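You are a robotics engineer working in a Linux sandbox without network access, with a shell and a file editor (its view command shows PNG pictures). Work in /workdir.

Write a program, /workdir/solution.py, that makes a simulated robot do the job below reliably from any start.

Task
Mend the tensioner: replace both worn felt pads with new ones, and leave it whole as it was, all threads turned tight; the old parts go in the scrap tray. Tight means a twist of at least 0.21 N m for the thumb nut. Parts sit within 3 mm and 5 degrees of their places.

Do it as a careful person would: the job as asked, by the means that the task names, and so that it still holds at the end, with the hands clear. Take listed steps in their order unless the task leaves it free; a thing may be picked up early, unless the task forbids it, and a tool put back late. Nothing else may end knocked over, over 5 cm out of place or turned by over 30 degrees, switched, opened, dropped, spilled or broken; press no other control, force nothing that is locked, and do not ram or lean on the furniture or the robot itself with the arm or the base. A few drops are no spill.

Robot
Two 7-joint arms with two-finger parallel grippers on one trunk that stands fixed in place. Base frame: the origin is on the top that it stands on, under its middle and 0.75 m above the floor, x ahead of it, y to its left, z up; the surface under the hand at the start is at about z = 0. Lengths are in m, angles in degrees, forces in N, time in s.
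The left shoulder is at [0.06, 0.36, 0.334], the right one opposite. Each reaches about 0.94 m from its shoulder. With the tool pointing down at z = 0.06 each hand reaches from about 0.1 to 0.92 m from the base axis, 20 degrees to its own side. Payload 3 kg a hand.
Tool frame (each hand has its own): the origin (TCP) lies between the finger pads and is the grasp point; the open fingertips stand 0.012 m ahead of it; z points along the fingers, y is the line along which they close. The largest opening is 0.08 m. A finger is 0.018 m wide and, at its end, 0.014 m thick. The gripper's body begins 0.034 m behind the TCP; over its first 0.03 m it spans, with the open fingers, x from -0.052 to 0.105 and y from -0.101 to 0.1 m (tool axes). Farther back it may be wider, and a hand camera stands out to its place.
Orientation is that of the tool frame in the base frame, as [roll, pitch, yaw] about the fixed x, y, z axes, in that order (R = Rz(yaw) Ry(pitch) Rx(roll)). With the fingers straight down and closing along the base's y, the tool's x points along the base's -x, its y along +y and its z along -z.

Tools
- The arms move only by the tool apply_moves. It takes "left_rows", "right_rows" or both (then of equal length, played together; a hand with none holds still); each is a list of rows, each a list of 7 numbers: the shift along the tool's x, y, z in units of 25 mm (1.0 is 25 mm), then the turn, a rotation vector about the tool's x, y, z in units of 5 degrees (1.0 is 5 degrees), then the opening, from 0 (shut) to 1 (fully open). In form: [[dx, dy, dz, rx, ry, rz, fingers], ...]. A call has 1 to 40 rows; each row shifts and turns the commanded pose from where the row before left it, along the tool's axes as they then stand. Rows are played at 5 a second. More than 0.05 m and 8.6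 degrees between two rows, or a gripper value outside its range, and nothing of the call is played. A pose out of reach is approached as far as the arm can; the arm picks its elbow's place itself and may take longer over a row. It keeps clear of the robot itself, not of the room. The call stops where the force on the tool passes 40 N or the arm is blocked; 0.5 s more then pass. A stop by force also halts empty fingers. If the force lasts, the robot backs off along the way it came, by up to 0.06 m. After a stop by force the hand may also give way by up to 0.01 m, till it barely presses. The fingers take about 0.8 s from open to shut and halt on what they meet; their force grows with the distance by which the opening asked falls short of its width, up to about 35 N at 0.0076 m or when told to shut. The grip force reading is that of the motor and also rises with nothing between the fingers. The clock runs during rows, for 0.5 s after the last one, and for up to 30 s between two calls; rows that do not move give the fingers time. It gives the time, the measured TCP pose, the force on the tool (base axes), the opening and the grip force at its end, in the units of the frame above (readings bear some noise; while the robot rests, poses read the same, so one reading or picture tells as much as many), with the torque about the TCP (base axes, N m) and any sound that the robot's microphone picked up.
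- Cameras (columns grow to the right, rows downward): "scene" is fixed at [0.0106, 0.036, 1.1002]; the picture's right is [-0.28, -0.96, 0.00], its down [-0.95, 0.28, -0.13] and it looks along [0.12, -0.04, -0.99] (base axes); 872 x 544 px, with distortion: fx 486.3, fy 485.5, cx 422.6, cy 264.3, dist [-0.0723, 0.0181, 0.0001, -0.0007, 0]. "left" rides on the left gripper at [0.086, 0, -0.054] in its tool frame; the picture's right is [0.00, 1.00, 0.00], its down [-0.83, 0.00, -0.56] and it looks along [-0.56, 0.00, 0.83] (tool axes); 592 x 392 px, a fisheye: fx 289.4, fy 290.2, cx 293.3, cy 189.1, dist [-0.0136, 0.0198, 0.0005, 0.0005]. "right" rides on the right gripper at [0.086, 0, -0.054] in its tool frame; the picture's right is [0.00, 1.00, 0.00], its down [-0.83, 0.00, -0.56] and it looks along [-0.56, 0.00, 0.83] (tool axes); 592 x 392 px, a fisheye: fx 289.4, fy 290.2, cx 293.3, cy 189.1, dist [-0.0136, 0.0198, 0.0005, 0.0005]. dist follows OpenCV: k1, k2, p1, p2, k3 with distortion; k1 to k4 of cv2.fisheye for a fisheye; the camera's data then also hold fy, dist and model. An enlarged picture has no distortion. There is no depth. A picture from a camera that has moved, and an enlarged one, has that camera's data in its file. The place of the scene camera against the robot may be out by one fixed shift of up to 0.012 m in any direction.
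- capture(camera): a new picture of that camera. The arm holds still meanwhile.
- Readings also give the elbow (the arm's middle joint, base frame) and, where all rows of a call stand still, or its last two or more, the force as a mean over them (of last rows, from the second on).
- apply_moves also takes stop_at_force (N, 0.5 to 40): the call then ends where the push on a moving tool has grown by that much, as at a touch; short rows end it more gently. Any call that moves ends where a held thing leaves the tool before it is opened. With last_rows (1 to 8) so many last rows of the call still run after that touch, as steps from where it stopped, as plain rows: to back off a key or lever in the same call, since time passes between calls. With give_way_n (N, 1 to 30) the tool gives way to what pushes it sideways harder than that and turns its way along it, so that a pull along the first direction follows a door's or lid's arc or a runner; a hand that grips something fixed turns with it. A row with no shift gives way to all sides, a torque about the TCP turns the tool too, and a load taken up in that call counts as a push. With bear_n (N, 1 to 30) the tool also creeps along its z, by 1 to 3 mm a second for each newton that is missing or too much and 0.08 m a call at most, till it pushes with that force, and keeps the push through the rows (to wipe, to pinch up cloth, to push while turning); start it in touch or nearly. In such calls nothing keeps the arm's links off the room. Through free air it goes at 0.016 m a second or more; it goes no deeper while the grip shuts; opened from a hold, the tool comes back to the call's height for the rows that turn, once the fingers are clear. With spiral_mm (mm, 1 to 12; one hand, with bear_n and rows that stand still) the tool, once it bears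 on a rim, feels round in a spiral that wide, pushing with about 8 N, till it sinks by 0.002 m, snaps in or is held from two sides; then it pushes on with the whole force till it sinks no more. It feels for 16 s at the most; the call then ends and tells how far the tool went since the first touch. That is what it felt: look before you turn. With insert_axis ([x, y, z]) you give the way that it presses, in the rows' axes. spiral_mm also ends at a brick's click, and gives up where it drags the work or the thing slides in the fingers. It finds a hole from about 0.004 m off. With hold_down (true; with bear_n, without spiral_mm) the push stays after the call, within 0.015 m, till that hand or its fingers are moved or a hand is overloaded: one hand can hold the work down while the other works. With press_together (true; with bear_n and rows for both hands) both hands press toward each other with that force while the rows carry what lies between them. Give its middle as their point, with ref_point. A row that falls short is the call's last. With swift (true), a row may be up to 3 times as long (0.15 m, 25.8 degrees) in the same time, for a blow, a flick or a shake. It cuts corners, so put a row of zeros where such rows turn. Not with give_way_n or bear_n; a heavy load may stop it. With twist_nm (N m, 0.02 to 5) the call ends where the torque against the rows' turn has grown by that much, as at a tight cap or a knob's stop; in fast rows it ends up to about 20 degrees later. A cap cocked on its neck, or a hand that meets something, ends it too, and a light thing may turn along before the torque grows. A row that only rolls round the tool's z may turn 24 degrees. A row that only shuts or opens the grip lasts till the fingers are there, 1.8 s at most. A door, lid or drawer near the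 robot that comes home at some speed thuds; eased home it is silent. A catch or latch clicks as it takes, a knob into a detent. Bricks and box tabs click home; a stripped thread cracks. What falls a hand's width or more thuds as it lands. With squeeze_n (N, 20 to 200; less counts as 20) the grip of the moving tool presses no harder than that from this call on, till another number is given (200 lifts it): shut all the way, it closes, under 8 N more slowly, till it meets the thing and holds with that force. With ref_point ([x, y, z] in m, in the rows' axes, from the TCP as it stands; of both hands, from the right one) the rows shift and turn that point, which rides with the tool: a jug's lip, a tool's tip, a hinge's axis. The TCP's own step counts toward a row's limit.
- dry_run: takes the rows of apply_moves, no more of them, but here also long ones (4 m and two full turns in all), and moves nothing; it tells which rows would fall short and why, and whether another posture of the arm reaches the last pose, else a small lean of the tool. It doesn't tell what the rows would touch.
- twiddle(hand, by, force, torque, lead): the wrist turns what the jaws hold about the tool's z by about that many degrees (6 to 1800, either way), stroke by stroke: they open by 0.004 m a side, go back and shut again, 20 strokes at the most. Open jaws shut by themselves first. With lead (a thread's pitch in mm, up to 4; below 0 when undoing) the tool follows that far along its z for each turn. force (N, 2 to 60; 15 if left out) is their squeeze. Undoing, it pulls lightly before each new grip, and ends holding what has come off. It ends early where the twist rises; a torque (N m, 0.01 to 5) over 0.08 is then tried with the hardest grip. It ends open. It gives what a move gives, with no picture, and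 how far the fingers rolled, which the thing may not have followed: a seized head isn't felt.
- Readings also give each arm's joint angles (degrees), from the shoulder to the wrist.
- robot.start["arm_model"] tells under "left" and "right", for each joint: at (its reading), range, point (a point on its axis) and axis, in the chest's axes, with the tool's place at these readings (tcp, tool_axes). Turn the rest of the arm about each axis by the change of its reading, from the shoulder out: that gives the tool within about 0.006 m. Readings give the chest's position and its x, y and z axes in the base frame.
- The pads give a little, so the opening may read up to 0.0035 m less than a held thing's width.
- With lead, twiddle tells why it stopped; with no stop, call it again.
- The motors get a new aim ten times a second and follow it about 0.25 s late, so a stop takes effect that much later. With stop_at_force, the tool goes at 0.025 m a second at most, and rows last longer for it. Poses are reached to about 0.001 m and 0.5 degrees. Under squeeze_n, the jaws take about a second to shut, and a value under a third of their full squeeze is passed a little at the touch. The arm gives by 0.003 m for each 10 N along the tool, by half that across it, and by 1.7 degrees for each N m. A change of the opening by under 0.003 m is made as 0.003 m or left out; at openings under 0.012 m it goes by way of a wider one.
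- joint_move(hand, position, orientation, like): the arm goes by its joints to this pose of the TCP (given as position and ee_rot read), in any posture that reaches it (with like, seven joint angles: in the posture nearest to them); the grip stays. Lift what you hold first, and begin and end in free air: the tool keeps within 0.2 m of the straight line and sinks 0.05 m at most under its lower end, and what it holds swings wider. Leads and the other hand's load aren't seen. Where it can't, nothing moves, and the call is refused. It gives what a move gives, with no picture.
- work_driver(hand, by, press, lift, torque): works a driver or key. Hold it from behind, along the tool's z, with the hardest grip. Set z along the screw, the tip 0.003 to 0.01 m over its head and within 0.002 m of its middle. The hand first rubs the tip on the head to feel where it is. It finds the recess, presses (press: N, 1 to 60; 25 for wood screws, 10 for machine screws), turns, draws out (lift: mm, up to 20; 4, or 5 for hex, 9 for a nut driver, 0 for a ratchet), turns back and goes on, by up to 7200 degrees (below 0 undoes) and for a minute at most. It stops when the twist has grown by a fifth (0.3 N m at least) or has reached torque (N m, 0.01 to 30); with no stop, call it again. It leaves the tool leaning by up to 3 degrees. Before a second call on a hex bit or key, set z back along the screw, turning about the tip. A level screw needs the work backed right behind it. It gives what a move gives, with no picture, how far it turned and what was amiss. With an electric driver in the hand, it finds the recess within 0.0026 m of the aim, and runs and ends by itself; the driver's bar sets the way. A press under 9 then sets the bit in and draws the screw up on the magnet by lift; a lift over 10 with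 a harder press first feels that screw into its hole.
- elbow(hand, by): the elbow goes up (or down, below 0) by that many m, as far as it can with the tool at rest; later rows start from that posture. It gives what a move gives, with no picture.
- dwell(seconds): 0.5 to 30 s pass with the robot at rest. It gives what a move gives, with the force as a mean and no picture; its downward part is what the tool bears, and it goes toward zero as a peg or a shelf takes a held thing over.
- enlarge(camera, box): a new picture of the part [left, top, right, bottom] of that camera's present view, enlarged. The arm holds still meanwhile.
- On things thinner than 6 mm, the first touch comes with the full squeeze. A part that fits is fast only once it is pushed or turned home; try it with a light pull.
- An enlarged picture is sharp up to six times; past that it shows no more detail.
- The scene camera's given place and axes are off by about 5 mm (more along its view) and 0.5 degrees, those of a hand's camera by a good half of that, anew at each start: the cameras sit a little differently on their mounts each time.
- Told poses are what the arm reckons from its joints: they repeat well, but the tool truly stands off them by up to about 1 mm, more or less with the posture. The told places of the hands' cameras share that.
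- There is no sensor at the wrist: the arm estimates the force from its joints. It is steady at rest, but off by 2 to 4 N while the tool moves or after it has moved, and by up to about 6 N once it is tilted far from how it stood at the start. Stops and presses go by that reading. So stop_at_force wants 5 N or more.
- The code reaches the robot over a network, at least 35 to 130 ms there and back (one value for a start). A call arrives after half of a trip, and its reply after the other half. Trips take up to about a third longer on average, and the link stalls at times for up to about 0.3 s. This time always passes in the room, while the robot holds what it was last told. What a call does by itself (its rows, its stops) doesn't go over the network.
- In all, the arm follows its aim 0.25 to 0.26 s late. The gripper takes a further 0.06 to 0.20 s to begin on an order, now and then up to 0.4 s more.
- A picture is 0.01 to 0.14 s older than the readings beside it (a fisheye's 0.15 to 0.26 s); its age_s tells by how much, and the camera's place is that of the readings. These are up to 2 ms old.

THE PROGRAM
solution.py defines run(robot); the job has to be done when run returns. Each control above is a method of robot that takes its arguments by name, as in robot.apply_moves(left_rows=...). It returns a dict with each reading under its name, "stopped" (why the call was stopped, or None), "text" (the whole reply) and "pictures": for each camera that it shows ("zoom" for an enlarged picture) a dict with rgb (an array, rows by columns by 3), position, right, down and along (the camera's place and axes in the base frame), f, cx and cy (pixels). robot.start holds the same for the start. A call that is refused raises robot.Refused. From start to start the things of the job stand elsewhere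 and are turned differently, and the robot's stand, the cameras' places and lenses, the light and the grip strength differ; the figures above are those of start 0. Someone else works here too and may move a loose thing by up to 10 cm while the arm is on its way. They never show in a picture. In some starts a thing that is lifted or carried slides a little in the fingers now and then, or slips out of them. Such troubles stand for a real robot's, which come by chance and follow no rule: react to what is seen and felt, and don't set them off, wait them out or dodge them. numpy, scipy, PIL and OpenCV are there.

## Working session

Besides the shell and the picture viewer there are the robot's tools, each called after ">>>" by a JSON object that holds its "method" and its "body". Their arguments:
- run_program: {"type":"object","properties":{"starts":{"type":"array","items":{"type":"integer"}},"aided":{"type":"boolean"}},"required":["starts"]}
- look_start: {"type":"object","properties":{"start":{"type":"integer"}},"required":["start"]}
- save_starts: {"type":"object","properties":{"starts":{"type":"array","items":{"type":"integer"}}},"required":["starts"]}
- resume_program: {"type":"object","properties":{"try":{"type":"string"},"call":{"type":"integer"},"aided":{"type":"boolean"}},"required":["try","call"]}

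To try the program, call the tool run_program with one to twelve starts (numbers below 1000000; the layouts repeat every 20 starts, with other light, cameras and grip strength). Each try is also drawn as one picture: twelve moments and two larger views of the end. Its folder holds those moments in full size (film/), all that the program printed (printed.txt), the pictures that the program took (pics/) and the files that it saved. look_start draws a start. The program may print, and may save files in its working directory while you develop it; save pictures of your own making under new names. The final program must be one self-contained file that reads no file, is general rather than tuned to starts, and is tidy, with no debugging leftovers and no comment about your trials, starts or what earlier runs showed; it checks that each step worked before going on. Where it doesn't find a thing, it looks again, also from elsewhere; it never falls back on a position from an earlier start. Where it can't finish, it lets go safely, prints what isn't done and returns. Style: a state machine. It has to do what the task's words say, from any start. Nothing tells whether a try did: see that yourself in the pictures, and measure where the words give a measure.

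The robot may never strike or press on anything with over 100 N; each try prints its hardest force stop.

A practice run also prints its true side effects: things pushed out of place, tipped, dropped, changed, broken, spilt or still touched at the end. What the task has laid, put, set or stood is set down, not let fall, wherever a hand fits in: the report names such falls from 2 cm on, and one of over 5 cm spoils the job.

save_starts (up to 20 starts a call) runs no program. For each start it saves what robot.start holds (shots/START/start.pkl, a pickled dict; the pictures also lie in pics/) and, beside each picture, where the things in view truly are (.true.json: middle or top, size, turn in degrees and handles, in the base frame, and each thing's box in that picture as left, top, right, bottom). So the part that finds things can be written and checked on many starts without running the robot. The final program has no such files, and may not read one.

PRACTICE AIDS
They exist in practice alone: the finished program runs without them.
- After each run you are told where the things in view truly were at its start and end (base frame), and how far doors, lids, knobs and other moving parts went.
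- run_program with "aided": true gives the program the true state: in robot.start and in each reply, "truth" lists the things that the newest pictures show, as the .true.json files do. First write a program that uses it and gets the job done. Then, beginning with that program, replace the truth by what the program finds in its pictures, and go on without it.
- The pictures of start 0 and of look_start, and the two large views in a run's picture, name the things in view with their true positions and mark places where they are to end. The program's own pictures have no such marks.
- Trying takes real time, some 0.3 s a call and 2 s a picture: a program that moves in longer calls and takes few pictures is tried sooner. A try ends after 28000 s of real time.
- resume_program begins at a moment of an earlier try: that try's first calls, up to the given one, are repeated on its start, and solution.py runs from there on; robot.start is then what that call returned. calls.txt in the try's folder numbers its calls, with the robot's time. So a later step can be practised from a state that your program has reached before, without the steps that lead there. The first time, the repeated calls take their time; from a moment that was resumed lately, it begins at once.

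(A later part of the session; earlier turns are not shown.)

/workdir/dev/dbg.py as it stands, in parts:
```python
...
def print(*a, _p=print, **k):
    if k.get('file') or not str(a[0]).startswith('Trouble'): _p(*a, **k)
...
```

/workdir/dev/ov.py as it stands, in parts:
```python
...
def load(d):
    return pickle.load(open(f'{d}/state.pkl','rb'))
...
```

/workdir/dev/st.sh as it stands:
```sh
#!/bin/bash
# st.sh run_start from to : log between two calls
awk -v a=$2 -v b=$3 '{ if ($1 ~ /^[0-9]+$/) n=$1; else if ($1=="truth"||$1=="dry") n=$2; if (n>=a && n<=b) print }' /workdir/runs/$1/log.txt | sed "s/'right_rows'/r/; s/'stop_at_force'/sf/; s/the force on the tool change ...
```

```bash
cd /workdir && dev/st.sh 016_start201 172 275 zzz 220
```

```text
   172 t321.9 {r: 1} [318.6,-285.8,18.1] [-179.9,0.2,180.0] F [2.9,0.6,3.5] Mz -0.11 op 0.0378 0.1  
   173 t323.8 {r: 6} [317.4,-286.3,119.7] [-179.9,0.1,180.0] F [0.9,-0.3,2.4] Mz -0.05 op 0.0378 0.0  
   174 t324.5 {r: 1} [317.9,-286.2,119.7] [-179.9,0.1,180.0] F [1.3,-0.6,1.9] Mz -0.05 op 0.0378 0.1  
   truth 175 felt[374,242,5]/108.0/0 pres[360,-181,4]/-180.0/0 wire[256,225,4]/0.0/0 thum[282,151,8]/75.0/0 thum[193,-45,8]/76.0/0 worn[287,-20,33]/-90.0/0 worn[318,-286,9]/-180.0/0 scra[307,-310,4]/-90.0/0 scra[307,-310
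  see 175 scrap tray (306.0 -309.0 28.0|0.0 0.0 -90.2) sup 0.94 r4.21 b0.93 g41 groove0.81
STATE decide call 175 t324 held None ['worn'] ['off','off'] [-1,-1] loose [('pressure plate',[359.0,-180.0]),('wire guard',[255.0,226.0]),('thumb nut',[281.0,152.0]),('thumb nut',[192.0,-45.0]),('new pad',[207.0,122.0]),
STATE lift_off call 175 t324 held None ['worn'] ['off','off'] [-1,-1] loose [('pressure plate',[359.0,-180.0]),('wire guard',[255.0,226.0]),('thumb nut',[281.0,152.0]),('thumb nut',[192.0,-45.0]),('new pad',[207.0,122.0]
   177 t328.1 {r: 12} [286.8,-19.5,119.6] [-180.0,-0.2,-90.0] F [1.1,-0.3,1.8] Mz -0.16 op 0.0437 0.1  
   178 t328.9 {r: 1} [286.7,-19.9,119.6] [-180.0,0.0,-90.2] F [1.0,-0.4,1.5] Mz -0.16 op 0.0437 0.1  
   truth 179 felt[374,242,5]/108.0/0 felt[207,120,5]/-106.0/0 pres[360,-181,4]/-180.0/0 wire[256,225,4]/0.0/0 thum[282,151,8]/75.0/0 thum[193,-45,8]/76.0/0 worn[287,-20,33]/-90.0/0 worn[318,-286,9]/-180.0/0 scra[307,-310
  see 179 worn pad (286.8 -20.5 38.4|0.0 0.0 -90.3) sup 0.92 r1.38 b0.96 g88 groove0.50
   180 t329.9 {r: 2} [286.5,-19.4,77.2] [179.9,-0.1,-90.2] F [1.3,0.3,1.7] Mz 0.1 op 0.0437 0.0  
   181 t332.9 {r: 12,sf: 8} [286.7,-19.5,42.8] [-180.0,0.0,-90.2] F [0.3,-0.2,3.2] Mz 0.09 op 0.0437 0.0  
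   182 t333.8 {r: 1} [286.7,-19.5,42.8] [-180.0,0.0,-90.2] F [0.5,-0.2,3.4] Mz 0.08 op 0.0257 3.9  
   183 t336.1 {r: 16,sf: 15} [286.6,-19.7,79.5] [179.9,0.1,-90.2] F [1.9,0.2,0.9] Mz -0.08 op 0.0251 5.6 : the held thing left the tool; the commanded pose is now th 
TROUBLE lift_off 183 stopped in row 10 (right hand): the held thing left the tool; the commanded pose is now the measured one
STATE recover call 183 t336 held worn pad [] ['off','off'] [-1,-1] loose [('pressure plate',[359.0,-180.0]),('wire guard',[255.0,226.0]),('thumb nut',[281.0,152.0]),('thumb nut',[192.0,-45.0]),('new pad',[207.0,122.0]),(
   184 t336.9 {r: 1} [286.7,-19.6,79.3] [-180.0,0.0,-90.2] F [1.9,0.1,0.8] Mz -0.09 op 0.0251 5.3  
   185 t338.4 {r: 5,sf: 15} [286.3,-19.2,104.2] [-180.0,0.0,-90.3] F [0.5,-0.7,0.8] Mz -0.04 op 0.0251 5.4  
   186 t339.4 {r: 2} [286.6,-19.4,120.4] [-180.0,0.0,-90.3] F [3.4,0.2,1.0] Mz -0.11 op 0.0251 5.6  
STATE set_aside call 186 t339 held worn pad [] ['off','off'] [-1,-1] loose [('pressure plate',[359.0,-180.0]),('wire guard',[255.0,226.0]),('thumb nut',[281.0,152.0]),('thumb nut',[192.0,-45.0]),('new pad',[207.0,122.0])
   187 t340.2 {r: 1} [286.7,-19.3,120.3] [-180.0,0.0,-90.2] F [3.3,0.2,1.1] Mz -0.12 op 0.0251 5.1  
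   truth 188 felt[374,242,5]/108.0/0 felt[207,120,5]/-106.0/0 pres[360,-181,4]/-180.0/0 wire[256,225,4]/0.0/0 thum[282,151,8]/75.0/0 thum[193,-45,8]/76.0/0 worn[287,-20,110]/-90.0/0 worn[318,-286,9]/-180.0/0 scra[307,-31
  see 188 worn pad (287.0 -19.5 116.2|0.0 0.2 -90.3) sup 0.81 r1.38 b0.95 g64 groove0.48
  hold True worn pad (0.2 0.3 0.4|0.0 0.2 -0.1)
   190 t344.8 {r: 19} [419.3,-345.3,120.7] [179.9,-0.4,-90.0] F [0.0,-0.2,1.9] Mz -0.12 op 0.0251 5.6  
   191 t346.3 {r: 4} [419.1,-345.3,49.3] [179.9,-0.4,-90.0] F [1.3,2.2,1.9] Mz 0.11 op 0.0251 5.7  
   192 t349.5 {r: 12,sf: 6.0} [419.1,-345.7,14.7] [179.9,-0.3,-90.1] F [-0.5,1.3,4.1] Mz 0.15 op 0.0251 5.4 : TOUCH
   193 t350.5 {r: 1} [419.1,-345.7,14.6] [179.9,-0.3,-90.1] F [-0.3,1.5,3.9] Mz 0.16 op 0.0381 0.1  
   194 t352.2 {r: 6} [419.2,-345.0,119.9] [-180.0,-0.2,-90.1] F [1.6,-1.6,2.1] Mz 0.17 op 0.0381 0.1  
   195 t353.0 {r: 1} [419.3,-345.0,119.9] [179.9,-0.3,-90.0] F [2.2,-2.2,1.2] Mz 0.17 op 0.0381 0.2  
   truth 196 felt[374,242,5]/108.0/0 pres[360,-181,4]/-180.0/0 wire[256,225,4]/0.0/0 thum[282,151,8]/75.0/0 thum[193,-45,8]/76.0/0 worn[419,-346,5]/-90.0/0 worn[318,-286,9]/-180.0/0 scra[307,-310,4]/-90.0/0 scra[307,-310
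  see 196 worn pad (419.3 -345.6 10.0|0.0 0.0 -90.1) sup 1.00 r1.40 b0.93 g90 groove0.49
STATE decide call 196 t353 held None [] ['off','off'] [-1,-1] loose [('worn pad',[419.0,-346.0]),('pressure plate',[359.0,-180.0]),('wire guard',[255.0,226.0]),('thumb nut',[281.0,152.0]),('thumb nut',[192.0,-45.0]),('ne
STATE fetch call 196 t353 held None [] ['off','off'] [-1,-1] loose [('worn pad',[419.0,-346.0]),('pressure plate',[359.0,-180.0]),('wire guard',[255.0,226.0]),('thumb nut',[281.0,152.0]),('thumb nut',[192.0,-45.0]),('new
   198 t354.4 {r: 1} [418.6,-345.8,119.8] [179.9,-0.3,-90.0] F [2.3,-1.8,1.4] Mz 0.15 op 0.044 0.0  
   199 t355.2 {r: 1} [418.6,-345.8,119.8] [179.9,-0.3,-90.1] F [2.3,-1.8,1.3] Mz 0.16 op 0.044 0.1  
   truth 200 felt[374,242,5]/108.0/0 pres[360,-181,4]/-180.0/0 wire[256,225,4]/0.0/0 thum[282,151,8]/75.0/0 thum[193,-45,8]/76.0/0 worn[419,-346,5]/-90.0/0 worn[318,-286,9]/-180.0/0 scra[307,-310,4]/-90.0/0 scra[307,-310
  see 200 worn pad (419.0 -345.6 10.0|-0.0 0.0 -90.1) sup 1.00 r1.40 b0.93 g86 groove0.49
   201 t356.4 {r: 2} [418.5,-346.3,49.0] [-180.0,-0.2,-90.1] F [0.7,-0.4,3.0] Mz 0.0 op 0.044 0.1  
   202 t357.2 {r: 1} [418.5,-346.3,49.5] [-179.9,-0.2,-90.0] F [0.1,1.2,3.4] Mz -0.03 op 0.044 0.0  
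   truth 203 felt[374,242,5]/108.0/0 pres[360,-181,4]/-180.0/0 wire[256,225,4]/0.0/0 thum[282,151,8]/75.0/0 thum[193,-45,8]/76.0/0 worn[419,-346,5]/-90.0/0 worn[318,-286,9]/-180.0/0 scra[307,-310,4]/-90.0/0 scra[307,-310
  see 203 worn pad (419.2 -345.6 10.0|-0.0 0.0 -90.1) sup 1.00 r1.39 b0.95 g97 groove0.52
   204 t358.1 {r: 1} [418.6,-346.3,49.5] [-179.9,-0.2,-90.0] F [0.2,1.2,3.3] Mz -0.03 op 0.044 0.0  
   205 t361.0 {r: 12,sf: 8} [418.6,-346.4,14.5] [-179.9,-0.1,-90.0] F [1.7,-0.3,1.3] Mz 0.09 op 0.044 0.1  
   206 t362.4 {r: 1} [418.6,-346.4,14.6] [-179.9,-0.2,-90.0] F [1.7,-0.1,1.1] Mz 0.11 op 0.0251 5.7  the held thing left the tool; the commanded pose is now the 
   207 t364.0 {r: 5,sf: 15} [418.5,-346.2,34.4] [-179.9,-0.2,-90.0] F [0.6,-1.0,2.0] Mz 0.09 op 0.0251 5.9  
   208 t365.5 {r: 5} [418.7,-345.3,119.6] [-179.9,-0.1,-90.0] F [2.2,-1.1,1.7] Mz 0.0 op 0.0251 5.6  
STATE decide call 208 t366 held worn pad [] ['off','off'] [-1,-1] loose [('pressure plate',[359.0,-180.0]),('wire guard',[255.0,226.0]),('thumb nut',[281.0,152.0]),('thumb nut',[192.0,-45.0]),('new pad',[207.0,122.0]),('
STATE discard call 208 t366 held worn pad [] ['off','off'] [-1,-1] loose [('pressure plate',[359.0,-180.0]),('wire guard',[255.0,226.0]),('thumb nut',[281.0,152.0]),('thumb nut',[192.0,-45.0]),('new pad',[207.0,122.0]),(
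   210 t368.9 {r: 13} [317.4,-332.3,120.5] [179.8,-10.1,179.8] F [2.5,-0.7,0.8] Mz 0.06 op 0.0251 6.4  
   211 t369.6 {r: 1} [317.3,-332.3,120.5] [-180.0,-10.0,179.8] F [0.8,0.3,0.6] Mz 0.02 op 0.0251 5.6  
   truth 212 felt[374,242,5]/108.0/0 pres[360,-181,4]/-180.0/0 wire[256,225,4]/0.0/0 thum[282,151,8]/75.0/0 thum[193,-45,8]/76.0/0 worn[316,-332,111]/180.0/10 worn[318,-286,9]/-180.0/0 scra[307,-310,4]/-90.0/0 scra[307,-
  see 212 scrap tray (306.7 -309.5 28.0|0.0 0.0 -90.2) sup 0.85 r1.74 b0.94 g65 groove1.26
   213 t371.0 {r: 3} [306.7,-331.4,61.8] [-180.0,-10.1,179.8] F [2.0,0.5,1.0] Mz 0.02 op 0.0251 5.8  
   214 t374.0 {r: 12,sf: 6.0} [306.5,-331.7,26.4] [179.9,-10.0,179.8] F [2.2,0.3,1.5] Mz 0.03 op 0.0251 5.7  
   215 t374.9 {r: 1} [306.5,-331.7,26.4] [179.9,-10.0,179.8] F [2.2,0.2,1.5] Mz 0.03 op 0.0381 0.1  
   216 t376.8 {r: 5} [316.4,-331.3,120.5] [-180.0,-10.1,179.8] F [1.2,0.2,1.3] Mz -0.11 op 0.0381 0.0  
   217 t377.6 {r: 1} [317.3,-332.1,120.5] [-180.0,-10.2,179.8] F [0.3,1.1,1.7] Mz -0.1 op 0.0381 0.1  
   truth 218 felt[374,242,5]/108.0/0 pres[360,-181,4]/-180.0/0 wire[256,225,4]/0.0/0 thum[282,151,8]/75.0/0 thum[193,-45,8]/76.0/0 worn[303,-332,9]/180.0/0 worn[319,-285,9]/179.0/0 scra[307,-310,4]/-90.0/0 scra[307,-310,
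  see 218 scrap tray (306.7 -309.5 28.0|0.0 0.0 -90.2) sup 0.95 r1.44 b0.95 g88 groove0.34
STATE decide call 218 t378 held None [] ['off','off'] [-1,-1] loose [('pressure plate',[359.0,-180.0]),('wire guard',[255.0,226.0]),('thumb nut',[281.0,152.0]),('thumb nut',[192.0,-45.0]),('new pad',[207.0,122.0]),('new 
STATE fetch call 218 t378 held None [] ['off','off'] [-1,-1] loose [('pressure plate',[359.0,-180.0]),('wire guard',[255.0,226.0]),('thumb nut',[281.0,152.0]),('thumb nut',[192.0,-45.0]),('new pad',[207.0,122.0]),('new p
   220 t381.2 {r: 12} [210.4,133.9,121.0] [179.9,-10.4,-105.7] F [1.0,-1.5,3.2] Mz -0.04 op 0.044 0.0  
   221 t381.9 {r: 1} [210.3,133.9,121.0] [180.0,-9.9,-105.8] F [0.8,-1.2,3.6] Mz -0.03 op 0.044 0.1  
   truth 222 felt[374,242,5]/108.0/0 felt[207,120,5]/-106.0/0 pres[360,-181,4]/-180.0/0 wire[256,225,4]/0.0/0 thum[282,151,8]/75.0/0 thum[193,-45,8]/76.0/0 worn[303,-332,9]/180.0/0 worn[319,-285,9]/179.0/0 scra[307,-310,
  see 222 new pad (207.3 121.2 10.0|0.0 0.0 -105.9) sup 0.94 r1.39 b0.92 g134 groove1.00
   223 t383.0 {r: 2} [207.5,121.4,51.9] [180.0,-10.0,-105.8] F [1.1,0.2,2.1] Mz -0.19 op 0.044 0.0  
   224 t383.8 {r: 1} [207.4,121.5,52.0] [180.0,-9.9,-105.8] F [-0.2,-0.3,2.0] Mz -0.16 op 0.044 0.2  
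   truth 225 felt[374,242,5]/108.0/0 felt[207,120,5]/-106.0/0 pres[360,-181,4]/-180.0/0 wire[256,225,4]/0.0/0 thum[282,151,8]/75.0/0 thum[193,-45,8]/76.0/0 worn[303,-332,9]/180.0/0 worn[319,-285,9]/179.0/0 scra[307,-310,
  see 225 new pad (207.2 121.2 10.0|0.0 0.0 -105.8) sup 0.93 r1.38 b0.93 g153 groove1.02
   226 t384.6 {r: 1} [207.5,121.4,52.0] [-179.9,-9.9,-105.8] F [-0.2,-0.3,2.0] Mz -0.18 op 0.044 0.1  
   227 t385.4 {r: 1} [207.2,121.3,50.7] [-179.9,-9.9,-105.8] F [1.2,-0.4,2.9] Mz -0.15 op 0.044 0.1  
   228 t388.4 {r: 12,sf: 8} [207.0,121.6,15.8] [180.0,-9.9,-105.8] F [-0.9,0.2,1.6] Mz 0.01 op 0.044 0.0  
   229 t389.5 {r: 1} [207.0,121.6,15.8] [180.0,-9.9,-105.8] F [-0.7,0.0,2.0] Mz 0.0 op 0.0251 4.7  
   230 t391.1 {r: 5,sf: 15} [207.3,121.3,35.7] [180.0,-9.9,-105.8] F [0.7,1.1,0.9] Mz 0.01 op 0.0251 5.1  
   231 t392.6 {r: 5} [210.6,132.8,119.8] [180.0,-9.9,-105.8] F [0.2,0.4,2.2] Mz -0.08 op 0.0251 4.8  
STATE decide call 231 t393 held new pad [] ['off','off'] [-1,-1] loose [('pressure plate',[359.0,-180.0]),('wire guard',[255.0,226.0]),('thumb nut',[281.0,152.0]),('thumb nut',[192.0,-45.0]),('new pad',[375.0,243.0])] dr
STATE set_aside call 231 t393 held new pad [] ['off','off'] [-1,-1] loose [('pressure plate',[359.0,-180.0]),('wire guard',[255.0,226.0]),('thumb nut',[281.0,152.0]),('thumb nut',[192.0,-45.0]),('new pad',[375.0,243.0])]
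   232 t393.4 {r: 1} [210.7,132.8,119.4] [180.0,-9.9,-105.8] F [0.1,0.5,1.8] Mz -0.08 op 0.0251 5.2  
   truth 233 felt[374,242,5]/108.0/0 felt[210,132,109]/-106.0/0 pres[360,-181,4]/-180.0/0 wire[256,225,4]/0.0/0 thum[282,151,8]/75.0/0 thum[193,-45,8]/76.0/0 worn[303,-332,9]/180.0/0 worn[319,-285,9]/179.0/0 scra[307,-31
  see 233 new pad (210.4 132.1 115.5|-0.0 -0.5 -105.9) sup 0.83 r1.37 b0.94 g101 groove1.07
  hold True new pad (0.1 -0.1 0.5|-0.0 9.4 -0.1)
   235 t398.8 {r: 23} [420.0,-317.8,119.0] [180.0,-9.7,-89.9] F [2.2,0.3,1.0] Mz -0.07 op 0.0254 4.9  
   236 t400.2 {r: 4} [420.1,-329.6,48.3] [-179.9,-9.7,-89.9] F [0.5,-0.8,0.8] Mz 0.08 op 0.0251 4.4  
   237 t403.5 {r: 12,sf: 6.0} [419.7,-329.4,14.3] [180.0,-9.7,-89.9] F [0.3,-0.4,3.1] Mz -0.21 op 0.0254 5.0 : TOUCH
   238 t404.4 {r: 1} [419.7,-329.4,14.2] [180.0,-9.7,-89.9] F [1.2,-0.6,1.6] Mz -0.22 op 0.0384 0.0  
   239 t406.2 {r: 6} [420.1,-317.3,119.9] [180.0,-9.6,-89.9] F [0.9,-0.4,1.8] Mz -0.2 op 0.0384 0.1  
   240 t406.9 {r: 1} [420.3,-317.4,119.7] [180.0,-9.6,-89.9] F [0.8,-0.3,1.8] Mz -0.21 op 0.0384 0.1  
   truth 241 felt[374,242,5]/108.0/0 felt[420,-330,5]/-90.0/0 pres[360,-181,4]/-180.0/0 wire[256,225,4]/0.0/0 thum[282,151,8]/75.0/0 thum[193,-45,8]/76.0/0 worn[303,-332,9]/180.0/0 worn[319,-285,9]/179.0/0 scra[307,-310,
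  see 241 new pad (419.7 -329.3 10.0|-0.0 0.0 -90.2) sup 0.96 r1.37 b0.92 g196 groove1.00
STATE decide call 241 t407 held None [] ['off','off'] [-1,-1] loose [('new pad',[420.0,-329.0]),('pressure plate',[359.0,-180.0]),('wire guard',[255.0,226.0]),('thumb nut',[281.0,152.0]),('thumb nut',[192.0,-45.0]),('new
STATE fetch call 241 t407 held None [] ['off','off'] [-1,-1] loose [('new pad',[420.0,-329.0]),('pressure plate',[359.0,-180.0]),('wire guard',[255.0,226.0]),('thumb nut',[281.0,152.0]),('thumb nut',[192.0,-45.0]),('new 
   243 t408.1 {r: 2} [419.4,-329.0,119.5] [179.9,0.0,-90.2] F [0.9,-0.6,1.6] Mz -0.1 op 0.0443 0.1  
   244 t408.9 {r: 1} [419.4,-329.2,119.7] [179.9,-0.1,-90.3] F [1.0,-0.7,1.6] Mz -0.1 op 0.0443 0.3  
   truth 245 felt[374,242,5]/108.0/0 felt[420,-330,5]/-90.0/0 pres[360,-181,4]/-180.0/0 wire[256,225,4]/0.0/0 thum[282,151,8]/75.0/0 thum[193,-45,8]/76.0/0 worn[303,-332,9]/180.0/0 worn[319,-285,9]/179.0/0 scra[307,-310,
  see 245 new pad (419.5 -329.6 10.0|-0.0 0.0 -90.1) sup 1.00 r1.39 b0.91 g200 groove0.99
   246 t410.1 {r: 2} [419.2,-329.3,49.3] [179.9,-0.2,-90.2] F [1.7,-0.3,3.7] Mz -0.21 op 0.0443 0.2  
   247 t410.9 {r: 1} [419.1,-329.3,49.3] [179.9,-0.2,-90.3] F [1.7,-0.3,3.6] Mz -0.2 op 0.0443 0.2  
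   truth 248 felt[374,242,5]/108.0/0 felt[420,-330,5]/-90.0/0 pres[360,-181,4]/-180.0/0 wire[256,225,4]/0.0/0 thum[282,151,8]/75.0/0 thum[193,-45,8]/76.0/0 worn[303,-332,9]/180.0/0 worn[319,-285,9]/179.0/0 scra[307,-310,
  see 248 new pad (419.7 -329.6 10.0|-0.0 0.0 -90.1) sup 1.00 r1.39 b0.91 g190 groove1.02
   249 t411.7 {r: 1} [419.1,-329.3,49.3] [179.9,-0.2,-90.3] F [1.7,-0.3,3.7] Mz -0.21 op 0.0443 0.1  
   250 t414.7 {r: 12,sf: 8} [419.1,-329.1,14.6] [179.9,-0.2,-90.2] F [0.9,-0.2,3.3] Mz -0.03 op 0.0443 0.0  
   251 t415.9 {r: 1} [419.1,-329.1,14.6] [179.9,-0.2,-90.2] F [0.9,-0.8,3.2] Mz -0.02 op 0.0214 24.8  the held thing left the tool; the commanded pose is now the 
   252 t418.1 {r: 5,sf: 15} [418.5,-329.2,34.3] [179.9,-0.2,-90.2] F [-0.7,0.0,-0.2] Mz 0.03 op 0.0251 0.0  
   253 t419.7 {r: 5} [419.4,-329.9,119.7] [-180.0,-0.1,-90.2] F [0.2,0.1,0.8] Mz -0.04 op 0.0251 0.0  
TROUBLE fetch 253 the new pad has left the fingers
STATE recover call 253 t420 held new pad [] ['off','off'] [-1,-1] loose [('new pad',[420.0,-330.0]),('pressure plate',[359.0,-180.0]),('wire guard',[255.0,226.0]),('thumb nut',[281.0,152.0]),('thumb nut',[192.0,-45.0]),(
   254 t420.5 {r: 1} [419.4,-329.9,120.0] [179.9,-0.2,-90.2] F [0.0,0.6,1.2] Mz -0.05 op 0.0251 0.2  
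   255 t421.6 {r: 1} [419.4,-329.9,120.0] [179.9,-0.2,-90.2] F [0.0,0.6,1.1] Mz -0.05 op 0.0403 0.1  
   256 t422.4 {r: 1,sf: 15} [419.4,-329.9,120.0] [179.9,-0.2,-90.2] F [0.0,0.7,1.1] Mz -0.04 op 0.0403 0.0  
   257 t423.1 {r: 1} [419.4,-329.9,120.0] [179.9,-0.2,-90.2] F [0.0,0.7,1.1] Mz -0.05 op 0.0403 0.1  
STATE decide call 257 t423 held None [] ['off','off'] [-1,-1] loose [('new pad',[420.0,-330.0]),('pressure plate',[359.0,-180.0]),('wire guard',[255.0,226.0]),('thumb nut',[281.0,152.0]),('thumb nut',[192.0,-45.0]),('new
STATE fetch call 257 t423 held None [] ['off','off'] [-1,-1] loose [('new pad',[420.0,-330.0]),('pressure plate',[359.0,-180.0]),('wire guard',[255.0,226.0]),('thumb nut',[281.0,152.0]),('thumb nut',[192.0,-45.0]),('new 
   259 t424.0 {r: 1} [419.4,-329.9,119.9] [179.9,-0.2,-90.2] F [0.1,0.6,1.1] Mz -0.05 op 0.0443 0.0  
   260 t424.8 {r: 1} [419.4,-329.9,119.9] [179.9,-0.2,-90.2] F [0.1,0.7,1.1] Mz -0.06 op 0.0443 0.1  
   truth 261 felt[374,242,5]/108.0/0 felt[418,-330,5]/-90.0/0 pres[360,-181,4]/-180.0/0 wire[256,225,4]/0.0/0 thum[282,151,8]/75.0/0 thum[193,-45,8]/76.0/0 worn[303,-332,9]/180.0/0 worn[319,-285,9]/179.0/0 scra[307,-310,
  see 261 new pad (418.2 -330.0 10.0|-0.0 0.0 -90.4) sup 1.00 r1.39 b0.91 g181 groove0.99
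   262 t425.8 {r: 2} [418.9,-329.6,50.0] [-180.0,-0.3,-90.2] F [1.4,0.1,2.4] Mz 0.1 op 0.0443 0.0  
   263 t426.6 {r: 1} [418.1,-329.7,49.8] [-180.0,-0.2,-90.2] F [0.7,-0.3,1.5] Mz 0.09 op 0.0443 0.2  
   truth 264 felt[374,242,5]/108.0/0 felt[418,-330,5]/-90.0/0 pres[360,-181,4]/-180.0/0 wire[256,225,4]/0.0/0 thum[282,151,8]/75.0/0 thum[193,-45,8]/76.0/0 worn[303,-332,9]/180.0/0 worn[319,-285,9]/179.0/0 scra[307,-310,
  see 264 new pad (418.4 -329.7 10.0|-0.0 0.0 -90.4) sup 1.00 r1.39 b0.92 g173 groove1.02
   265 t427.4 {r: 1} [418.1,-329.7,49.8] [179.9,-0.2,-90.2] F [0.6,-0.3,1.5] Mz 0.09 op 0.0443 0.1  
   266 t430.4 {r: 12,sf: 8} [418.7,-329.7,15.2] [-180.0,-0.2,-90.2] F [0.2,-0.8,0.6] Mz -0.05 op 0.0443 0.1  
   267 t431.7 {r: 1} [418.5,-329.7,15.2] [179.9,-0.2,-90.2] F [0.7,-0.8,1.9] Mz -0.09 op 0.0251 5.3  
   268 t433.3 {r: 5,sf: 15} [418.3,-329.6,34.5] [179.9,-0.2,-90.2] F [2.3,1.0,-0.8] Mz -0.1 op 0.0251 5.8  
   269 t434.9 {r: 5} [418.2,-329.4,120.3] [179.9,-0.1,-90.2] F [0.8,-0.9,1.5] Mz -0.07 op 0.0251 5.1  
STATE decide call 269 t435 held new pad [] ['off','off'] [-1,-1] loose [('pressure plate',[359.0,-180.0]),('wire guard',[255.0,226.0]),('thumb nut',[281.0,152.0]),('thumb nut',[192.0,-45.0]),('new pad',[375.0,243.0])] dr
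STATE fit_part call 269 t435 held new pad [] ['off','off'] [-1,-1] loose [('pressure plate',[359.0,-180.0]),('wire guard',[255.0,226.0]),('thumb nut',[281.0,152.0]),('thumb nut',[192.0,-45.0]),('new pad',[375.0,243.0])] 
   271 t439.3 {r: 19} [286.7,-19.5,121.3] [179.9,-0.3,-90.2] F [1.9,-0.5,1.7] Mz -0.12 op 0.0251 5.8  
   272 t440.0 {r: 1} [287.4,-19.8,108.6] [179.9,-0.2,-90.2] F [0.0,0.2,2.6] Mz -0.17 op 0.0251 5.2  
   273 t440.8 {r: 1} [286.7,-19.3,108.2] [179.9,-0.2,-90.2] F [0.0,1.6,0.8] Mz -0.17 op 0.0251 5.4  
   truth 274 felt[374,242,5]/108.0/0 felt[287,-21,98]/-90.0/0 pres[360,-181,4]/-180.0/0 wire[256,225,4]/0.0/0 thum[282,151,8]/75.0/0 thum[193,-45,8]/76.0/0 worn[303,-332,9]/180.0/0 worn[319,-285,9]/179.0/0 scra[307,-310,
  see 274 new pad (286.8 -20.4 103.9|-0.1 -0.2 -90.3) sup 0.80 r1.39 b0.93 g121 groove0.92
  hold True new pad (1.1 0.1 0.2|-0.0 -0.0 -0.1)
   275 t441.7 {r: 1} [286.9,-18.4,107.9] [179.9,-0.2,-90.2] F [-0.6,0.2,1.0] Mz -0.16 op 0.0251 5.1  
```

```bash
cd /workdir && for r in "318 328" "334 356" "420 430"; do dev/st.sh 016_start201 $r "truth\|STATE" 190; echo; done
```

```text
  see 318 new pad (194.6 60.2 10.0|-0.0 0.0 -90.1) sup 0.98 r1.39 b0.91 g133 groove0.98
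   319 t490.9 {r: 2} [194.2,83.5,51.5] [-180.0,-10.3,-90.2] F [-0.3,-0.6,2.1] Mz -0.08 op 0.044 0.1  
   320 t491.6 {r: 1} [194.3,83.5,51.7] [180.0,-10.2,-90.2] F [0.0,-0.5,2.1] Mz -0.07 op 0.044 0.1  
  see 321 new pad (194.7 60.1 10.0|0.0 0.0 -90.1) sup 0.98 r1.39 b0.91 g111 groove0.96
   322 t492.5 {r: 1} [194.2,83.5,51.6] [180.0,-10.2,-90.2] F [0.0,-0.5,2.0] Mz -0.08 op 0.044 0.1  
   323 t493.3 {r: 1} [194.7,84.1,50.4] [180.0,-10.2,-90.2] F [1.6,-0.6,2.3] Mz -0.07 op 0.044 0.1  
   324 t496.2 {r: 12,sf: 8} [194.8,84.4,15.6] [180.0,-10.2,-90.2] F [-0.9,-1.4,5.8] Mz -0.07 op 0.044 0.1  
   325 t497.4 {r: 1} [195.2,83.9,15.8] [180.0,-9.9,-90.2] F [1.8,-1.1,2.3] Mz -0.2 op 0.0248 0.8  the held thing left the tool; the commanded pose is now the 
TROUBLE fetch 325 the fingers did not shut on the new pad
   326 t498.3 {r: 1} [194.9,83.8,16.3] [-180.0,-9.8,-90.1] F [0.3,0.0,0.8] Mz -0.2 op 0.04 0.0  
   327 t499.9 {r: 5,sf: 15} [195.3,83.9,40.9] [-180.0,-9.8,-90.2] F [1.2,1.3,1.0] Mz -0.24 op 0.04 0.0  
   328 t501.7 {r: 6} [195.6,83.7,120.4] [-180.0,-9.7,-90.1] F [0.9,-1.1,2.8] Mz -0.04 op 0.04 0.0  

   334 t505.6 {r: 1} [194.7,83.0,50.7] [180.0,-9.8,-90.1] F [0.4,-0.6,0.7] Mz -0.13 op 0.044 0.0  
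  see 335 new pad (194.9 59.6 10.0|-0.0 0.0 -90.2) sup 1.00 r1.39 b0.91 g112 groove0.97
   336 t506.5 {r: 1} [194.7,83.0,50.7] [180.0,-9.8,-90.1] F [0.5,-0.6,0.7] Mz -0.12 op 0.044 0.2  
   337 t509.4 {r: 12,sf: 8} [194.6,83.2,15.8] [179.9,-9.8,-90.1] F [1.0,-0.6,1.3] Mz -0.06 op 0.044 0.0  
   338 t510.6 {r: 1} [194.7,83.4,15.0] [179.9,-9.9,-90.1] F [1.3,0.8,0.7] Mz -0.09 op 0.0248 0.1  the held thing left the tool; the commanded pose is now the 
TROUBLE fetch 338 the fingers did not shut on the new pad
   339 t511.6 {r: 1} [194.7,83.5,14.9] [179.9,-9.9,-90.1] F [1.2,0.7,0.9] Mz -0.1 op 0.04 0.0  
   340 t513.1 {r: 5,sf: 15} [194.7,83.1,40.3] [180.0,-9.9,-90.1] F [1.2,-2.3,1.5] Mz -0.19 op 0.04 0.0  
   341 t514.9 {r: 6} [194.9,83.3,119.8] [179.9,-9.9,-90.1] F [1.5,-0.2,0.4] Mz -0.15 op 0.04 0.0  
   343 t516.3 {r: 1} [195.1,95.6,119.6] [179.9,-9.9,-90.1] F [1.2,-0.7,0.7] Mz -0.08 op 0.044 0.1  
   344 t517.0 {r: 1} [195.1,95.6,119.7] [179.9,-9.9,-90.1] F [1.1,-0.8,0.8] Mz -0.08 op 0.044 0.1  
  see 345 new pad (194.7 58.9 10.0|-0.0 0.0 -90.0) sup 1.00 r1.39 b0.91 g129 groove0.99
   346 t518.1 {r: 2} [194.4,82.8,51.1] [179.9,-9.9,-90.1] F [1.6,2.2,4.7] Mz 0.11 op 0.044 0.1  
   347 t518.9 {r: 1} [194.5,82.2,50.6] [179.9,-9.9,-90.1] F [0.6,2.2,4.3] Mz 0.13 op 0.044 0.1  
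  see 348 new pad (194.6 59.1 10.0|-0.0 0.0 -90.0) sup 1.00 r1.39 b0.91 g117 groove0.97
   349 t519.7 {r: 1} [194.5,82.2,50.6] [179.9,-9.9,-90.1] F [0.6,2.2,4.3] Mz 0.13 op 0.044 0.1  
   350 t520.5 {r: 1} [195.1,82.9,50.5] [179.9,-9.9,-90.1] F [2.0,0.0,2.4] Mz 0.07 op 0.044 0.0  
   351 t523.5 {r: 12,sf: 8} [194.8,83.2,15.4] [179.9,-9.9,-90.1] F [1.7,-0.5,1.8] Mz -0.03 op 0.044 0.1  
   352 t524.4 {r: 1} [194.6,83.4,15.4] [-179.7,-10.2,-90.1] F [1.7,-1.4,2.0] Mz -0.05 op 0.0251 6.1  
   353 t525.0 {r: 5,sf: 15} [194.8,83.1,18.7] [-179.6,-10.2,-90.1] F [2.0,0.9,0.6] Mz -0.07 op 0.0251 6.5  the held thing left the tool; the commanded pose is now the 
TROUBLE fetch 353 stopped in row 1 (right hand): the held thing left the tool; the commanded pose is now the measured one
   354 t525.8 {r: 1} [194.8,83.1,18.7] [-179.7,-10.2,-90.1] F [1.9,1.0,0.6] Mz -0.05 op 0.0251 6.3  
   355 t527.3 {r: 5,sf: 15} [194.6,83.3,43.7] [-179.7,-10.2,-90.2] F [0.5,0.4,-0.2] Mz 0.01 op 0.0251 6.2  
   356 t529.1 {r: 6} [194.9,82.8,119.7] [-179.7,-10.2,-90.1] F [-0.5,-2.0,0.0] Mz -0.03 op 0.0251 6.2  

   420 t609.9 {r: 1} [255.6,225.1,48.4] [179.9,-0.2,-0.3] F [1.9,2.2,1.5] Mz 0.04 op 0.0598 0.1  
  see 421 wire guard (255.8 225.2 8.0|-0.0 0.0 -0.1) sup 1.00 r1.66 b0.35 g110 groove0.94
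   422 t610.8 {r: 1} [255.6,225.1,48.4] [179.9,-0.2,-0.3] F [1.8,2.2,1.5] Mz 0.03 op 0.0598 0.0  
   423 t613.7 {r: 12,sf: 8} [256.8,224.7,13.1] [179.9,-0.2,-0.3] F [3.5,-0.9,1.4] Mz -0.09 op 0.0598 0.1  
   424 t615.4 {r: 1} [256.6,224.8,13.4] [179.9,-0.2,-0.2] F [1.1,-1.6,0.7] Mz -0.1 op 0.0431 39.9  
   425 t617.0 {r: 5,sf: 15} [256.2,225.2,34.0] [179.9,-0.2,-0.2] F [1.3,0.0,0.6] Mz -0.07 op 0.0431 39.5  
   426 t618.2 {r: 5} [256.4,225.1,101.7] [179.8,0.0,-0.2] F [1.2,-0.6,2.4] Mz 0.13 op 0.0146 0.1  the held thing left the tool; the commanded pose is now the 
TROUBLE fetch 426 stopped in row 4 (right hand): the held thing left the tool; the commanded pose is now the measured one
   427 t618.9 {r: 1} [256.4,225.0,101.5] [179.7,0.1,-0.2] F [1.2,-0.2,1.5] Mz 0.11 op 0.0 29.7  
   428 t620.1 {r: 1} [256.4,225.0,101.5] [179.7,0.1,-0.2] F [1.2,-0.2,1.5] Mz 0.11 op 0.04 0.1  
   429 t620.9 {r: 1,sf: 15} [256.3,224.9,104.6] [179.7,0.1,-0.2] F [1.5,-1.2,1.0] Mz 0.01 op 0.04 0.1  
   430 t621.6 {r: 1} [256.9,224.7,120.3] [179.7,0.0,-0.3] F [2.2,-0.3,2.5] Mz -0.11 op 0.04 0.1  
```

```bash
cd /workdir && grep -h "{'right_rows': 1} " runs/01[456]_*/log.txt | awk '{for(i=1;i<=NF;i++) if($i=="op") print $(i+1), $(i+2), ($0 ~ /left the tool/ ? "LEFT":"")}' | awk '$1>0.018 && $1<0.0275 {printf "%.3f %d %s\n",$1,$2,$3}' | sort | uniq -c | sort -k2,2 -k3,3n | head -60; sed -n '251p;206p' runs/016_start201/calls.txt | cut -c1-300
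```

```text
      1 0.021 24 LEFT
     25 0.021 38 
      8 0.021 39 
      1 0.025 0 
      2 0.025 0 LEFT
     21 0.025 3 
    239 0.025 4 
      2 0.025 5 LEFT
     27 0.025 5 
      2 0.025 6 LEFT
      5 0.025 6 
     15 0.026 3 
      6 0.026 4 
206 362.4 s apply_moves
251 415.9 s apply_moves
```

```bash
cd /workdir && dev/st.sh 016_start206 170 202 "zzz" 260 | grep -v "t[0-9]*\.[0-9] {" | cut -c1-330; rm -f /tmp/m.png; python dev/ov.py /tmp/m.png 2 600 runs/016_start206 map 8:raw 2>&1 | tail -2; grep -n capture runs/016_start206/calls.txt | head -8
```

```text
   truth 173 felt[383,369,5]/-66.0/0 felt[163,220,5]/10.0/0 pres[317,14,4]/-180.0/0 wire[436,-90,4]/-90.0/0 thum[211,57,8]/165.0/0 thum[193,135,8]/76.0/0 worn[287,180,33]/-90.0/0 scra[307,-110,4]/-90.0/0 scra[307,-110,14]/-90.0/0
  see 173 worn pad (286.4 178.4 38.4|0.0 0.0 -90.1) sup 0.93 r1.37 b0.95 g82 groove0.47
STATE decide call 178 t341 held worn pad [] ['off','off'] [-1,-1] loose [('pressure plate',[316.0,14.0]),('wire guard',[436.0,-90.0]),('thumb nut',[211.0,56.0]),('thumb nut',[192.0,134.0]),('new pad',[162.0,220.0]),('new pad',[383.0,369.0])] dry 11 cpu5
STATE discard call 178 t341 held worn pad [] ['off','off'] [-1,-1] loose [('pressure plate',[316.0,14.0]),('wire guard',[436.0,-90.0]),('thumb nut',[211.0,56.0]),('thumb nut',[192.0,134.0]),('new pad',[162.0,220.0]),('new pad',[383.0,369.0])] dry 11 cpu5
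   truth 182 felt[383,369,5]/-66.0/0 felt[163,220,5]/10.0/0 pres[317,14,4]/-180.0/0 wire[436,-90,4]/-90.0/0 thum[211,57,8]/165.0/0 thum[193,135,8]/76.0/0 worn[283,-112,111]/-90.0/0 worn[330,-114,9]/-90.0/0 scra[307,-110,4]/-90.0/0 scra[307,-110,14]/-90.0/0
  see 182 scrap tray (306.4 -112.8 28.0|0.0 0.0 -90.0) sup 0.72 r2.86 b0.96 g68 groove1.11
   truth 188 felt[383,369,5]/-66.0/0 felt[163,220,5]/10.0/0 pres[317,14,4]/-180.0/0 wire[436,-90,4]/-90.0/0 thum[211,57,8]/165.0/0 thum[193,135,8]/76.0/0 worn[283,-112,9]/-90.0/0 worn[331,-114,9]/-90.0/0 scra[307,-110,4]/-90.0/0 scra[307,-110,14]/-90.0/0
  see 188 scrap tray (306.5 -112.6 28.0|0.0 0.0 -90.1) sup 0.72 r1.45 b0.96 g112 groove0.67
STATE decide call 188 t352 held None [] ['off','off'] [-1,-1] loose [('pressure plate',[316.0,14.0]),('wire guard',[436.0,-90.0]),('thumb nut',[211.0,56.0]),('thumb nut',[192.0,134.0]),('new pad',[162.0,220.0]),('new pad',[383.0,369.0])] dry 12 cpu6
STATE fetch call 188 t352 held None [] ['off','off'] [-1,-1] loose [('pressure plate',[316.0,14.0]),('wire guard',[436.0,-90.0]),('thumb nut',[211.0,56.0]),('thumb nut',[192.0,134.0]),('new pad',[162.0,220.0]),('new pad',[383.0,369.0])] dry 12 cpu6
TROUBLE fetch 188 there is no room for the hand
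STATE recover call 188 t352 held None [] ['off','off'] [-1,-1] loose [('pressure plate',[316.0,14.0]),('wire guard',[436.0,-90.0]),('thumb nut',[211.0,56.0]),('thumb nut',[192.0,134.0]),('new pad',[383.0,369.0])] dry 12 cpu6
STATE decide call 191 t356 held None [] ['off','off'] [-1,-1] loose [('pressure plate',[316.0,14.0]),('wire guard',[436.0,-90.0]),('thumb nut',[211.0,56.0]),('thumb nut',[192.0,134.0]),('new pad',[383.0,369.0])] dry 12 cpu6
STATE fetch call 191 t356 held None [] ['off','off'] [-1,-1] loose [('pressure plate',[316.0,14.0]),('wire guard',[436.0,-90.0]),('thumb nut',[211.0,56.0]),('thumb nut',[192.0,134.0]),('new pad',[383.0,369.0])] dry 12 cpu6
   dry 192 (row 10: the arm would meet the other arm; short by 0.048 m and 8.0 degrees; no clear post
   dry 193 (row 11: the arm would meet the other arm; short by 0.056 m and 20.0 degrees; no clear pos
TROUBLE fetch 193 there is no room for the hand
STATE recover call 193 t356 held None [] ['off','off'] [-1,-1] loose [('pressure plate',[316.0,14.0]),('wire guard',[436.0,-90.0]),('thumb nut',[211.0,56.0]),('thumb nut',[192.0,134.0])] dry 14 cpu6
STATE decide call 196 t358 held None [] ['off','off'] [-1,-1] loose [('pressure plate',[316.0,14.0]),('wire guard',[436.0,-90.0]),('thumb nut',[211.0,56.0]),('thumb nut',[192.0,134.0])] dry 14 cpu6
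STATE fetch call 196 t358 held None [] ['off','off'] [-1,-1] loose [('pressure plate',[316.0,14.0]),('wire guard',[436.0,-90.0]),('thumb nut',[211.0,56.0]),('thumb nut',[192.0,134.0])] dry 14 cpu6
   truth 200 felt[383,369,5]/-66.0/0 felt[163,220,5]/10.0/0 pres[317,14,4]/-180.0/0 wire[436,-90,4]/-90.0/0 thum[211,57,8]/165.0/0 thum[193,135,8]/76.0/0 worn[283,-112,9]/-90.0/0 worn[331,-114,9]/-90.0/0 scra[307,-110,4]/-90.0/0 scra[307,-110,14]/-90.0/0
  see 200 new pad (283.7 204.6 10.0|0.0 0.0 -88.9) sup 0.54 r1.29 b1.02 g125 groove1.06
  see 200 new pad (122.5 61.2 10.0|0.0 0.0 -176.7) sup 0.33 r1.31 b1.00 g62 groove0.99
STATE fetch call 200 t362 held None [] ['off','off'] [-1,-1] loose [('pressure plate',[316.0,14.0]),('wire guard',[436.0,-90.0]),('thumb nut',[211.0,56.0]),('thumb nut',[192.0,134.0]),('new pad',[284.0,205.0])] dry 15 cpu7
TROUBLE fetch 200 there is no room for the hand
STATE recover call 200 t362 held None [] ['off','off'] [-1,-1] loose [('pressure plate',[316.0,14.0]),('wire guard',[436.0,-90.0]),('thumb nut',[211.0,56.0]),('thumb nut',[192.0,134.0])] dry 15 cpu7
                                                                                                                ~~~~~~~~~~^^^
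ValueError: 8 is not in list
6:6 11.7 s capture
9:9 15.8 s capture
12:12 18.2 s capture
15:15 21.8 s capture
18:18 25.3 s capture
21:21 29.0 s capture
58:58 127.5 s capture
66:66 141.7 s capture
```

```bash
cd /workdir && rm -f /tmp/m.png; python dev/ov.py /tmp/m.png 2 600 runs/016_start206 map 6:raw 9:raw 200:raw && cp runs/016_start206/pics/000_scene.png /tmp/s.png; ls /tmp/m.png /tmp/s.png
```

```text
/tmp/m.png
/tmp/s.png
```

View /tmp/m.png

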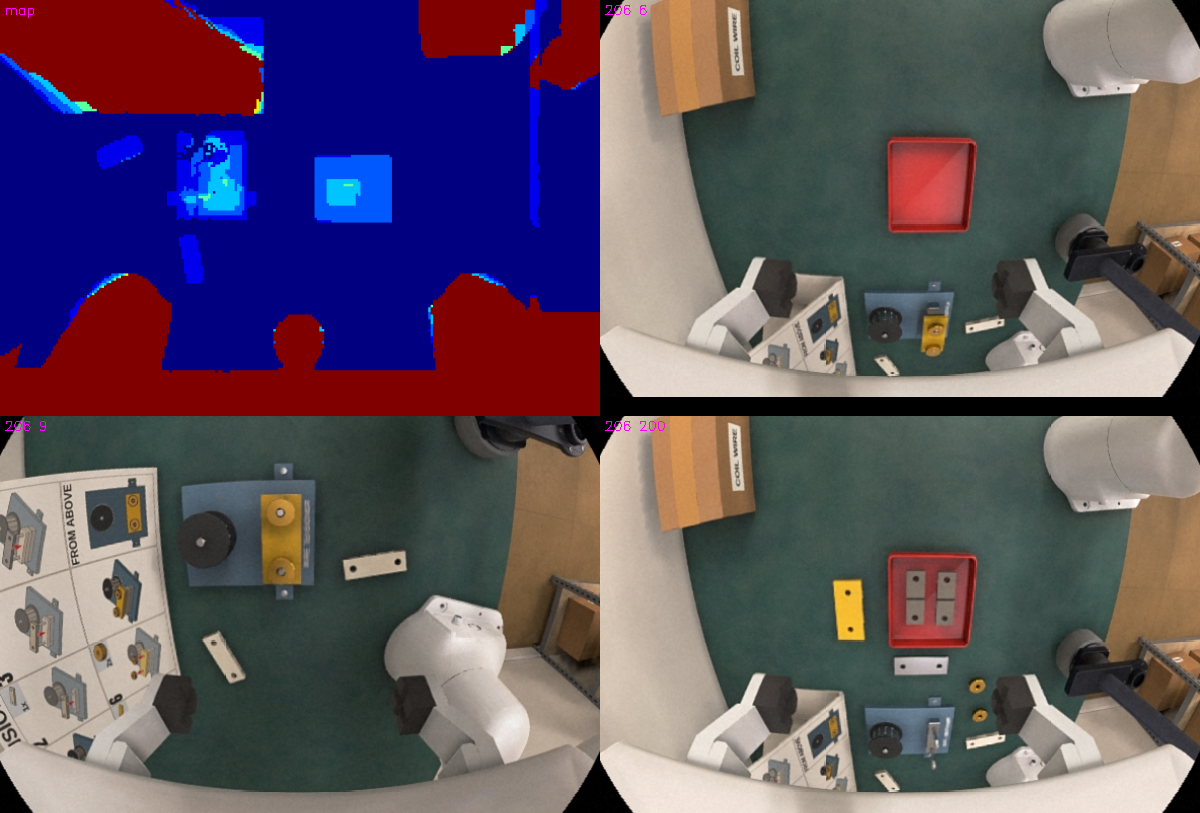

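View /tmp/s.png

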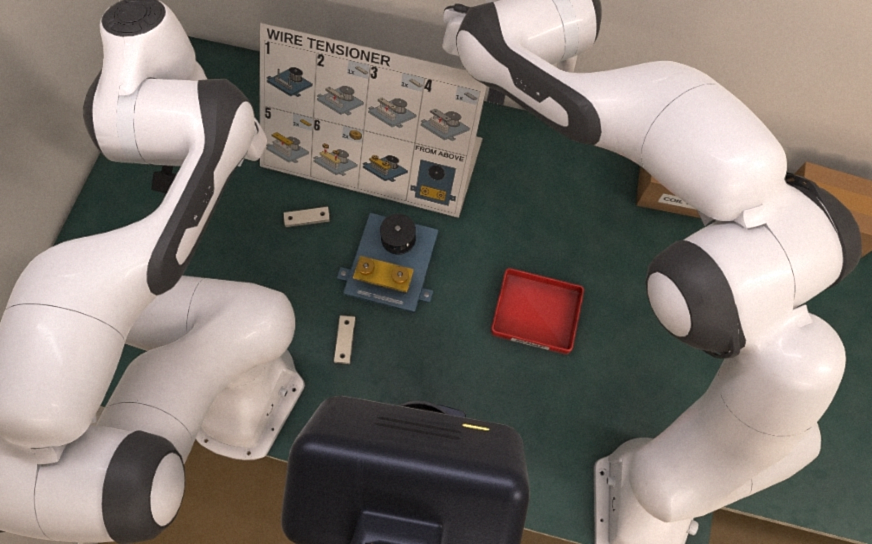

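```bash
cd /workdir && ls shots | head -30 | tr '\n' ' '; ls dev; python - <<'P'
import json,glob,numpy as np
for s in range(20):
    T={}
    for f in glob.glob(f'shots/{s}/pics/*.true.json'):
        j=json.load(open(f))
        for t in (j if isinstance(j,list) else j.get('things',j)):
            c=t.get('centre',t.get('middle',t.get('top')))
            T[(t['name'],tuple(np.round(c,3)))]=t
    out=[]
    for (n,c),t in sorted(T.items()):
        if n in('felt pad',): out.append('pad(%.3f,%.3f,%d r%.2f l%.2f)'%(c[0],c[1],t.get('yaw',0),np.hypot(c[0]-.06,c[1]+.36),np.hypot(c[0]-.06,c[1]-.36)))
        if n=='wire guard': out.insert(0,'T(%.3f,%.3f)'%c[:2])
        if n=='leaflet': out.append('L(%.3f,%.3f)'%c[:2])
    print(s,' '.join(out))
P
```

```text
0 1 10 11 12 13 14 15 16 17 18 19 2 3 4 5 6 7 8 9 base.py
build.sh
cal014.pkl
dbg.py
e1.py
e10.py
e2.py
e3.py
e4.py
e5.py
e6.py
e7.py
e8.py
e9.py
log.sh
mont.py
ov.py
sm.sh
src
st.sh
stats.py
t1.py
t_cal.py
t_find.py
0 T(0.287,0.080) pad(0.059,0.227,-160 r0.59 l0.13) pad(0.285,0.264,-146 r0.66 l0.24) L(0.542,0.116)
1 T(0.287,-0.020) pad(0.207,0.120,-106 r0.50 l0.28) pad(0.374,0.242,108 r0.68 l0.34) L(0.566,0.032)
2 T(0.287,0.080) pad(0.188,0.248,-31 r0.62 l0.17) pad(0.382,0.240,130 r0.68 l0.34) L(0.540,0.002)
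3 T(0.287,-0.020) pad(0.119,0.167,-85 r0.53 l0.20) pad(0.403,0.153,-73 r0.62 l0.40) L(0.589,-0.108)
4 T(0.237,0.130) pad(0.093,0.159,-30 r0.52 l0.20) pad(0.304,0.292,-30 r0.70 l0.25) L(0.533,0.029)
5 T(0.287,0.030) pad(0.120,0.102,104 r0.47 l0.26) pad(0.292,0.202,26 r0.61 l0.28) L(0.537,-0.100)
6 T(0.287,0.180) pad(0.163,0.220,10 r0.59 l0.17) pad(0.383,0.369,-66 r0.80 l0.32) L(0.560,0.287)
7 T(0.237,0.080) pad(0.122,0.163,136 r0.53 l0.21) pad(0.304,0.252,-143 r0.66 l0.27) L(0.499,0.137)
8 T(0.287,0.080) pad(0.152,0.062,-168 r0.43 l0.31) pad(0.361,0.269,63 r0.70 l0.31) L(0.612,0.174)
9 T(0.287,0.030) pad(0.152,0.034,-11 r0.40 l0.34) pad(0.358,0.208,172 r0.64 l0.33) L(0.588,-0.033)
10 T(0.287,-0.020) pad(0.225,0.305,159 r0.69 l0.17) pad(0.353,0.158,137 r0.60 l0.36) L(0.572,-0.073)
11 T(0.287,0.080) pad(0.164,0.147,-100 r0.52 l0.24) pad(0.336,0.305,-125 r0.72 l0.28) L(0.585,0.170)
12 T(0.287,0.080) pad(0.134,0.112,145 r0.48 l0.26) pad(0.220,0.254,-135 r0.63 l0.19) L(0.579,0.100)
13 T(0.287,0.080) pad(0.175,-0.013,21 r0.37 l0.39) pad(0.232,0.227,-18 r0.61 l0.22) L(0.560,0.108)
14 T(0.287,0.080) pad(0.193,0.261,90 r0.64 l0.17) pad(0.392,0.299,153 r0.74 l0.34) L(0.616,0.079)
15 T(0.287,0.080) pad(0.180,0.035,-72 r0.41 l0.35) pad(0.263,0.260,122 r0.65 l0.23) L(0.541,0.138)
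16 T(0.287,-0.020) pad(0.330,0.220,-30 r0.64 l0.30) L(0.574,-0.110)
17 T(0.287,0.080) pad(0.170,0.250,20 r0.62 l0.16) pad(0.300,0.326,-28 r0.73 l0.24) L(0.556,0.031)
18 T(0.287,0.030) pad(0.233,0.226,-165 r0.61 l0.22) L(0.605,-0.018)
19 T(0.287,-0.020) pad(0.157,-0.023,141 r0.35 l0.40) pad(0.190,0.191,98 r0.57 l0.21) L(0.561,0.059)
```

```bash
cd /workdir && ls runs/016_start201 runs/016_start201/film | head -40; python - <<'P'
import cv2,glob
f=sorted(glob.glob('/workdir/runs/016_start201/film/*'))
print(cv2.imread(f[0]).shape)
P
```

```text
runs/016_start201:
calls.txt
film
film.png
log.txt
pics
printed.txt
solution.py
state.pkl

runs/016_start201/film:
00_0s.png
01_34s.png
02_86s.png
03_124s.png
04_204s.png
05_286s.png
06_445s.png
07_615s.png
08_759s.png
09_889s.png
10_1095s.png
11_1226s.png
(400, 640, 3)
```

```bash
cd /workdir && rm -f /tmp/m.png; python - <<'P'
import cv2,glob,numpy as np
f=sorted(glob.glob('/workdir/runs/016_start201/film/*'))
ims=[cv2.imread(f[i]) for i in (1,3,6,7)]
cv2.imwrite('/tmp/m.png',np.vstack([np.hstack(ims[:2]),np.hstack(ims[2:])]))
P
```

```text
(no output)
```

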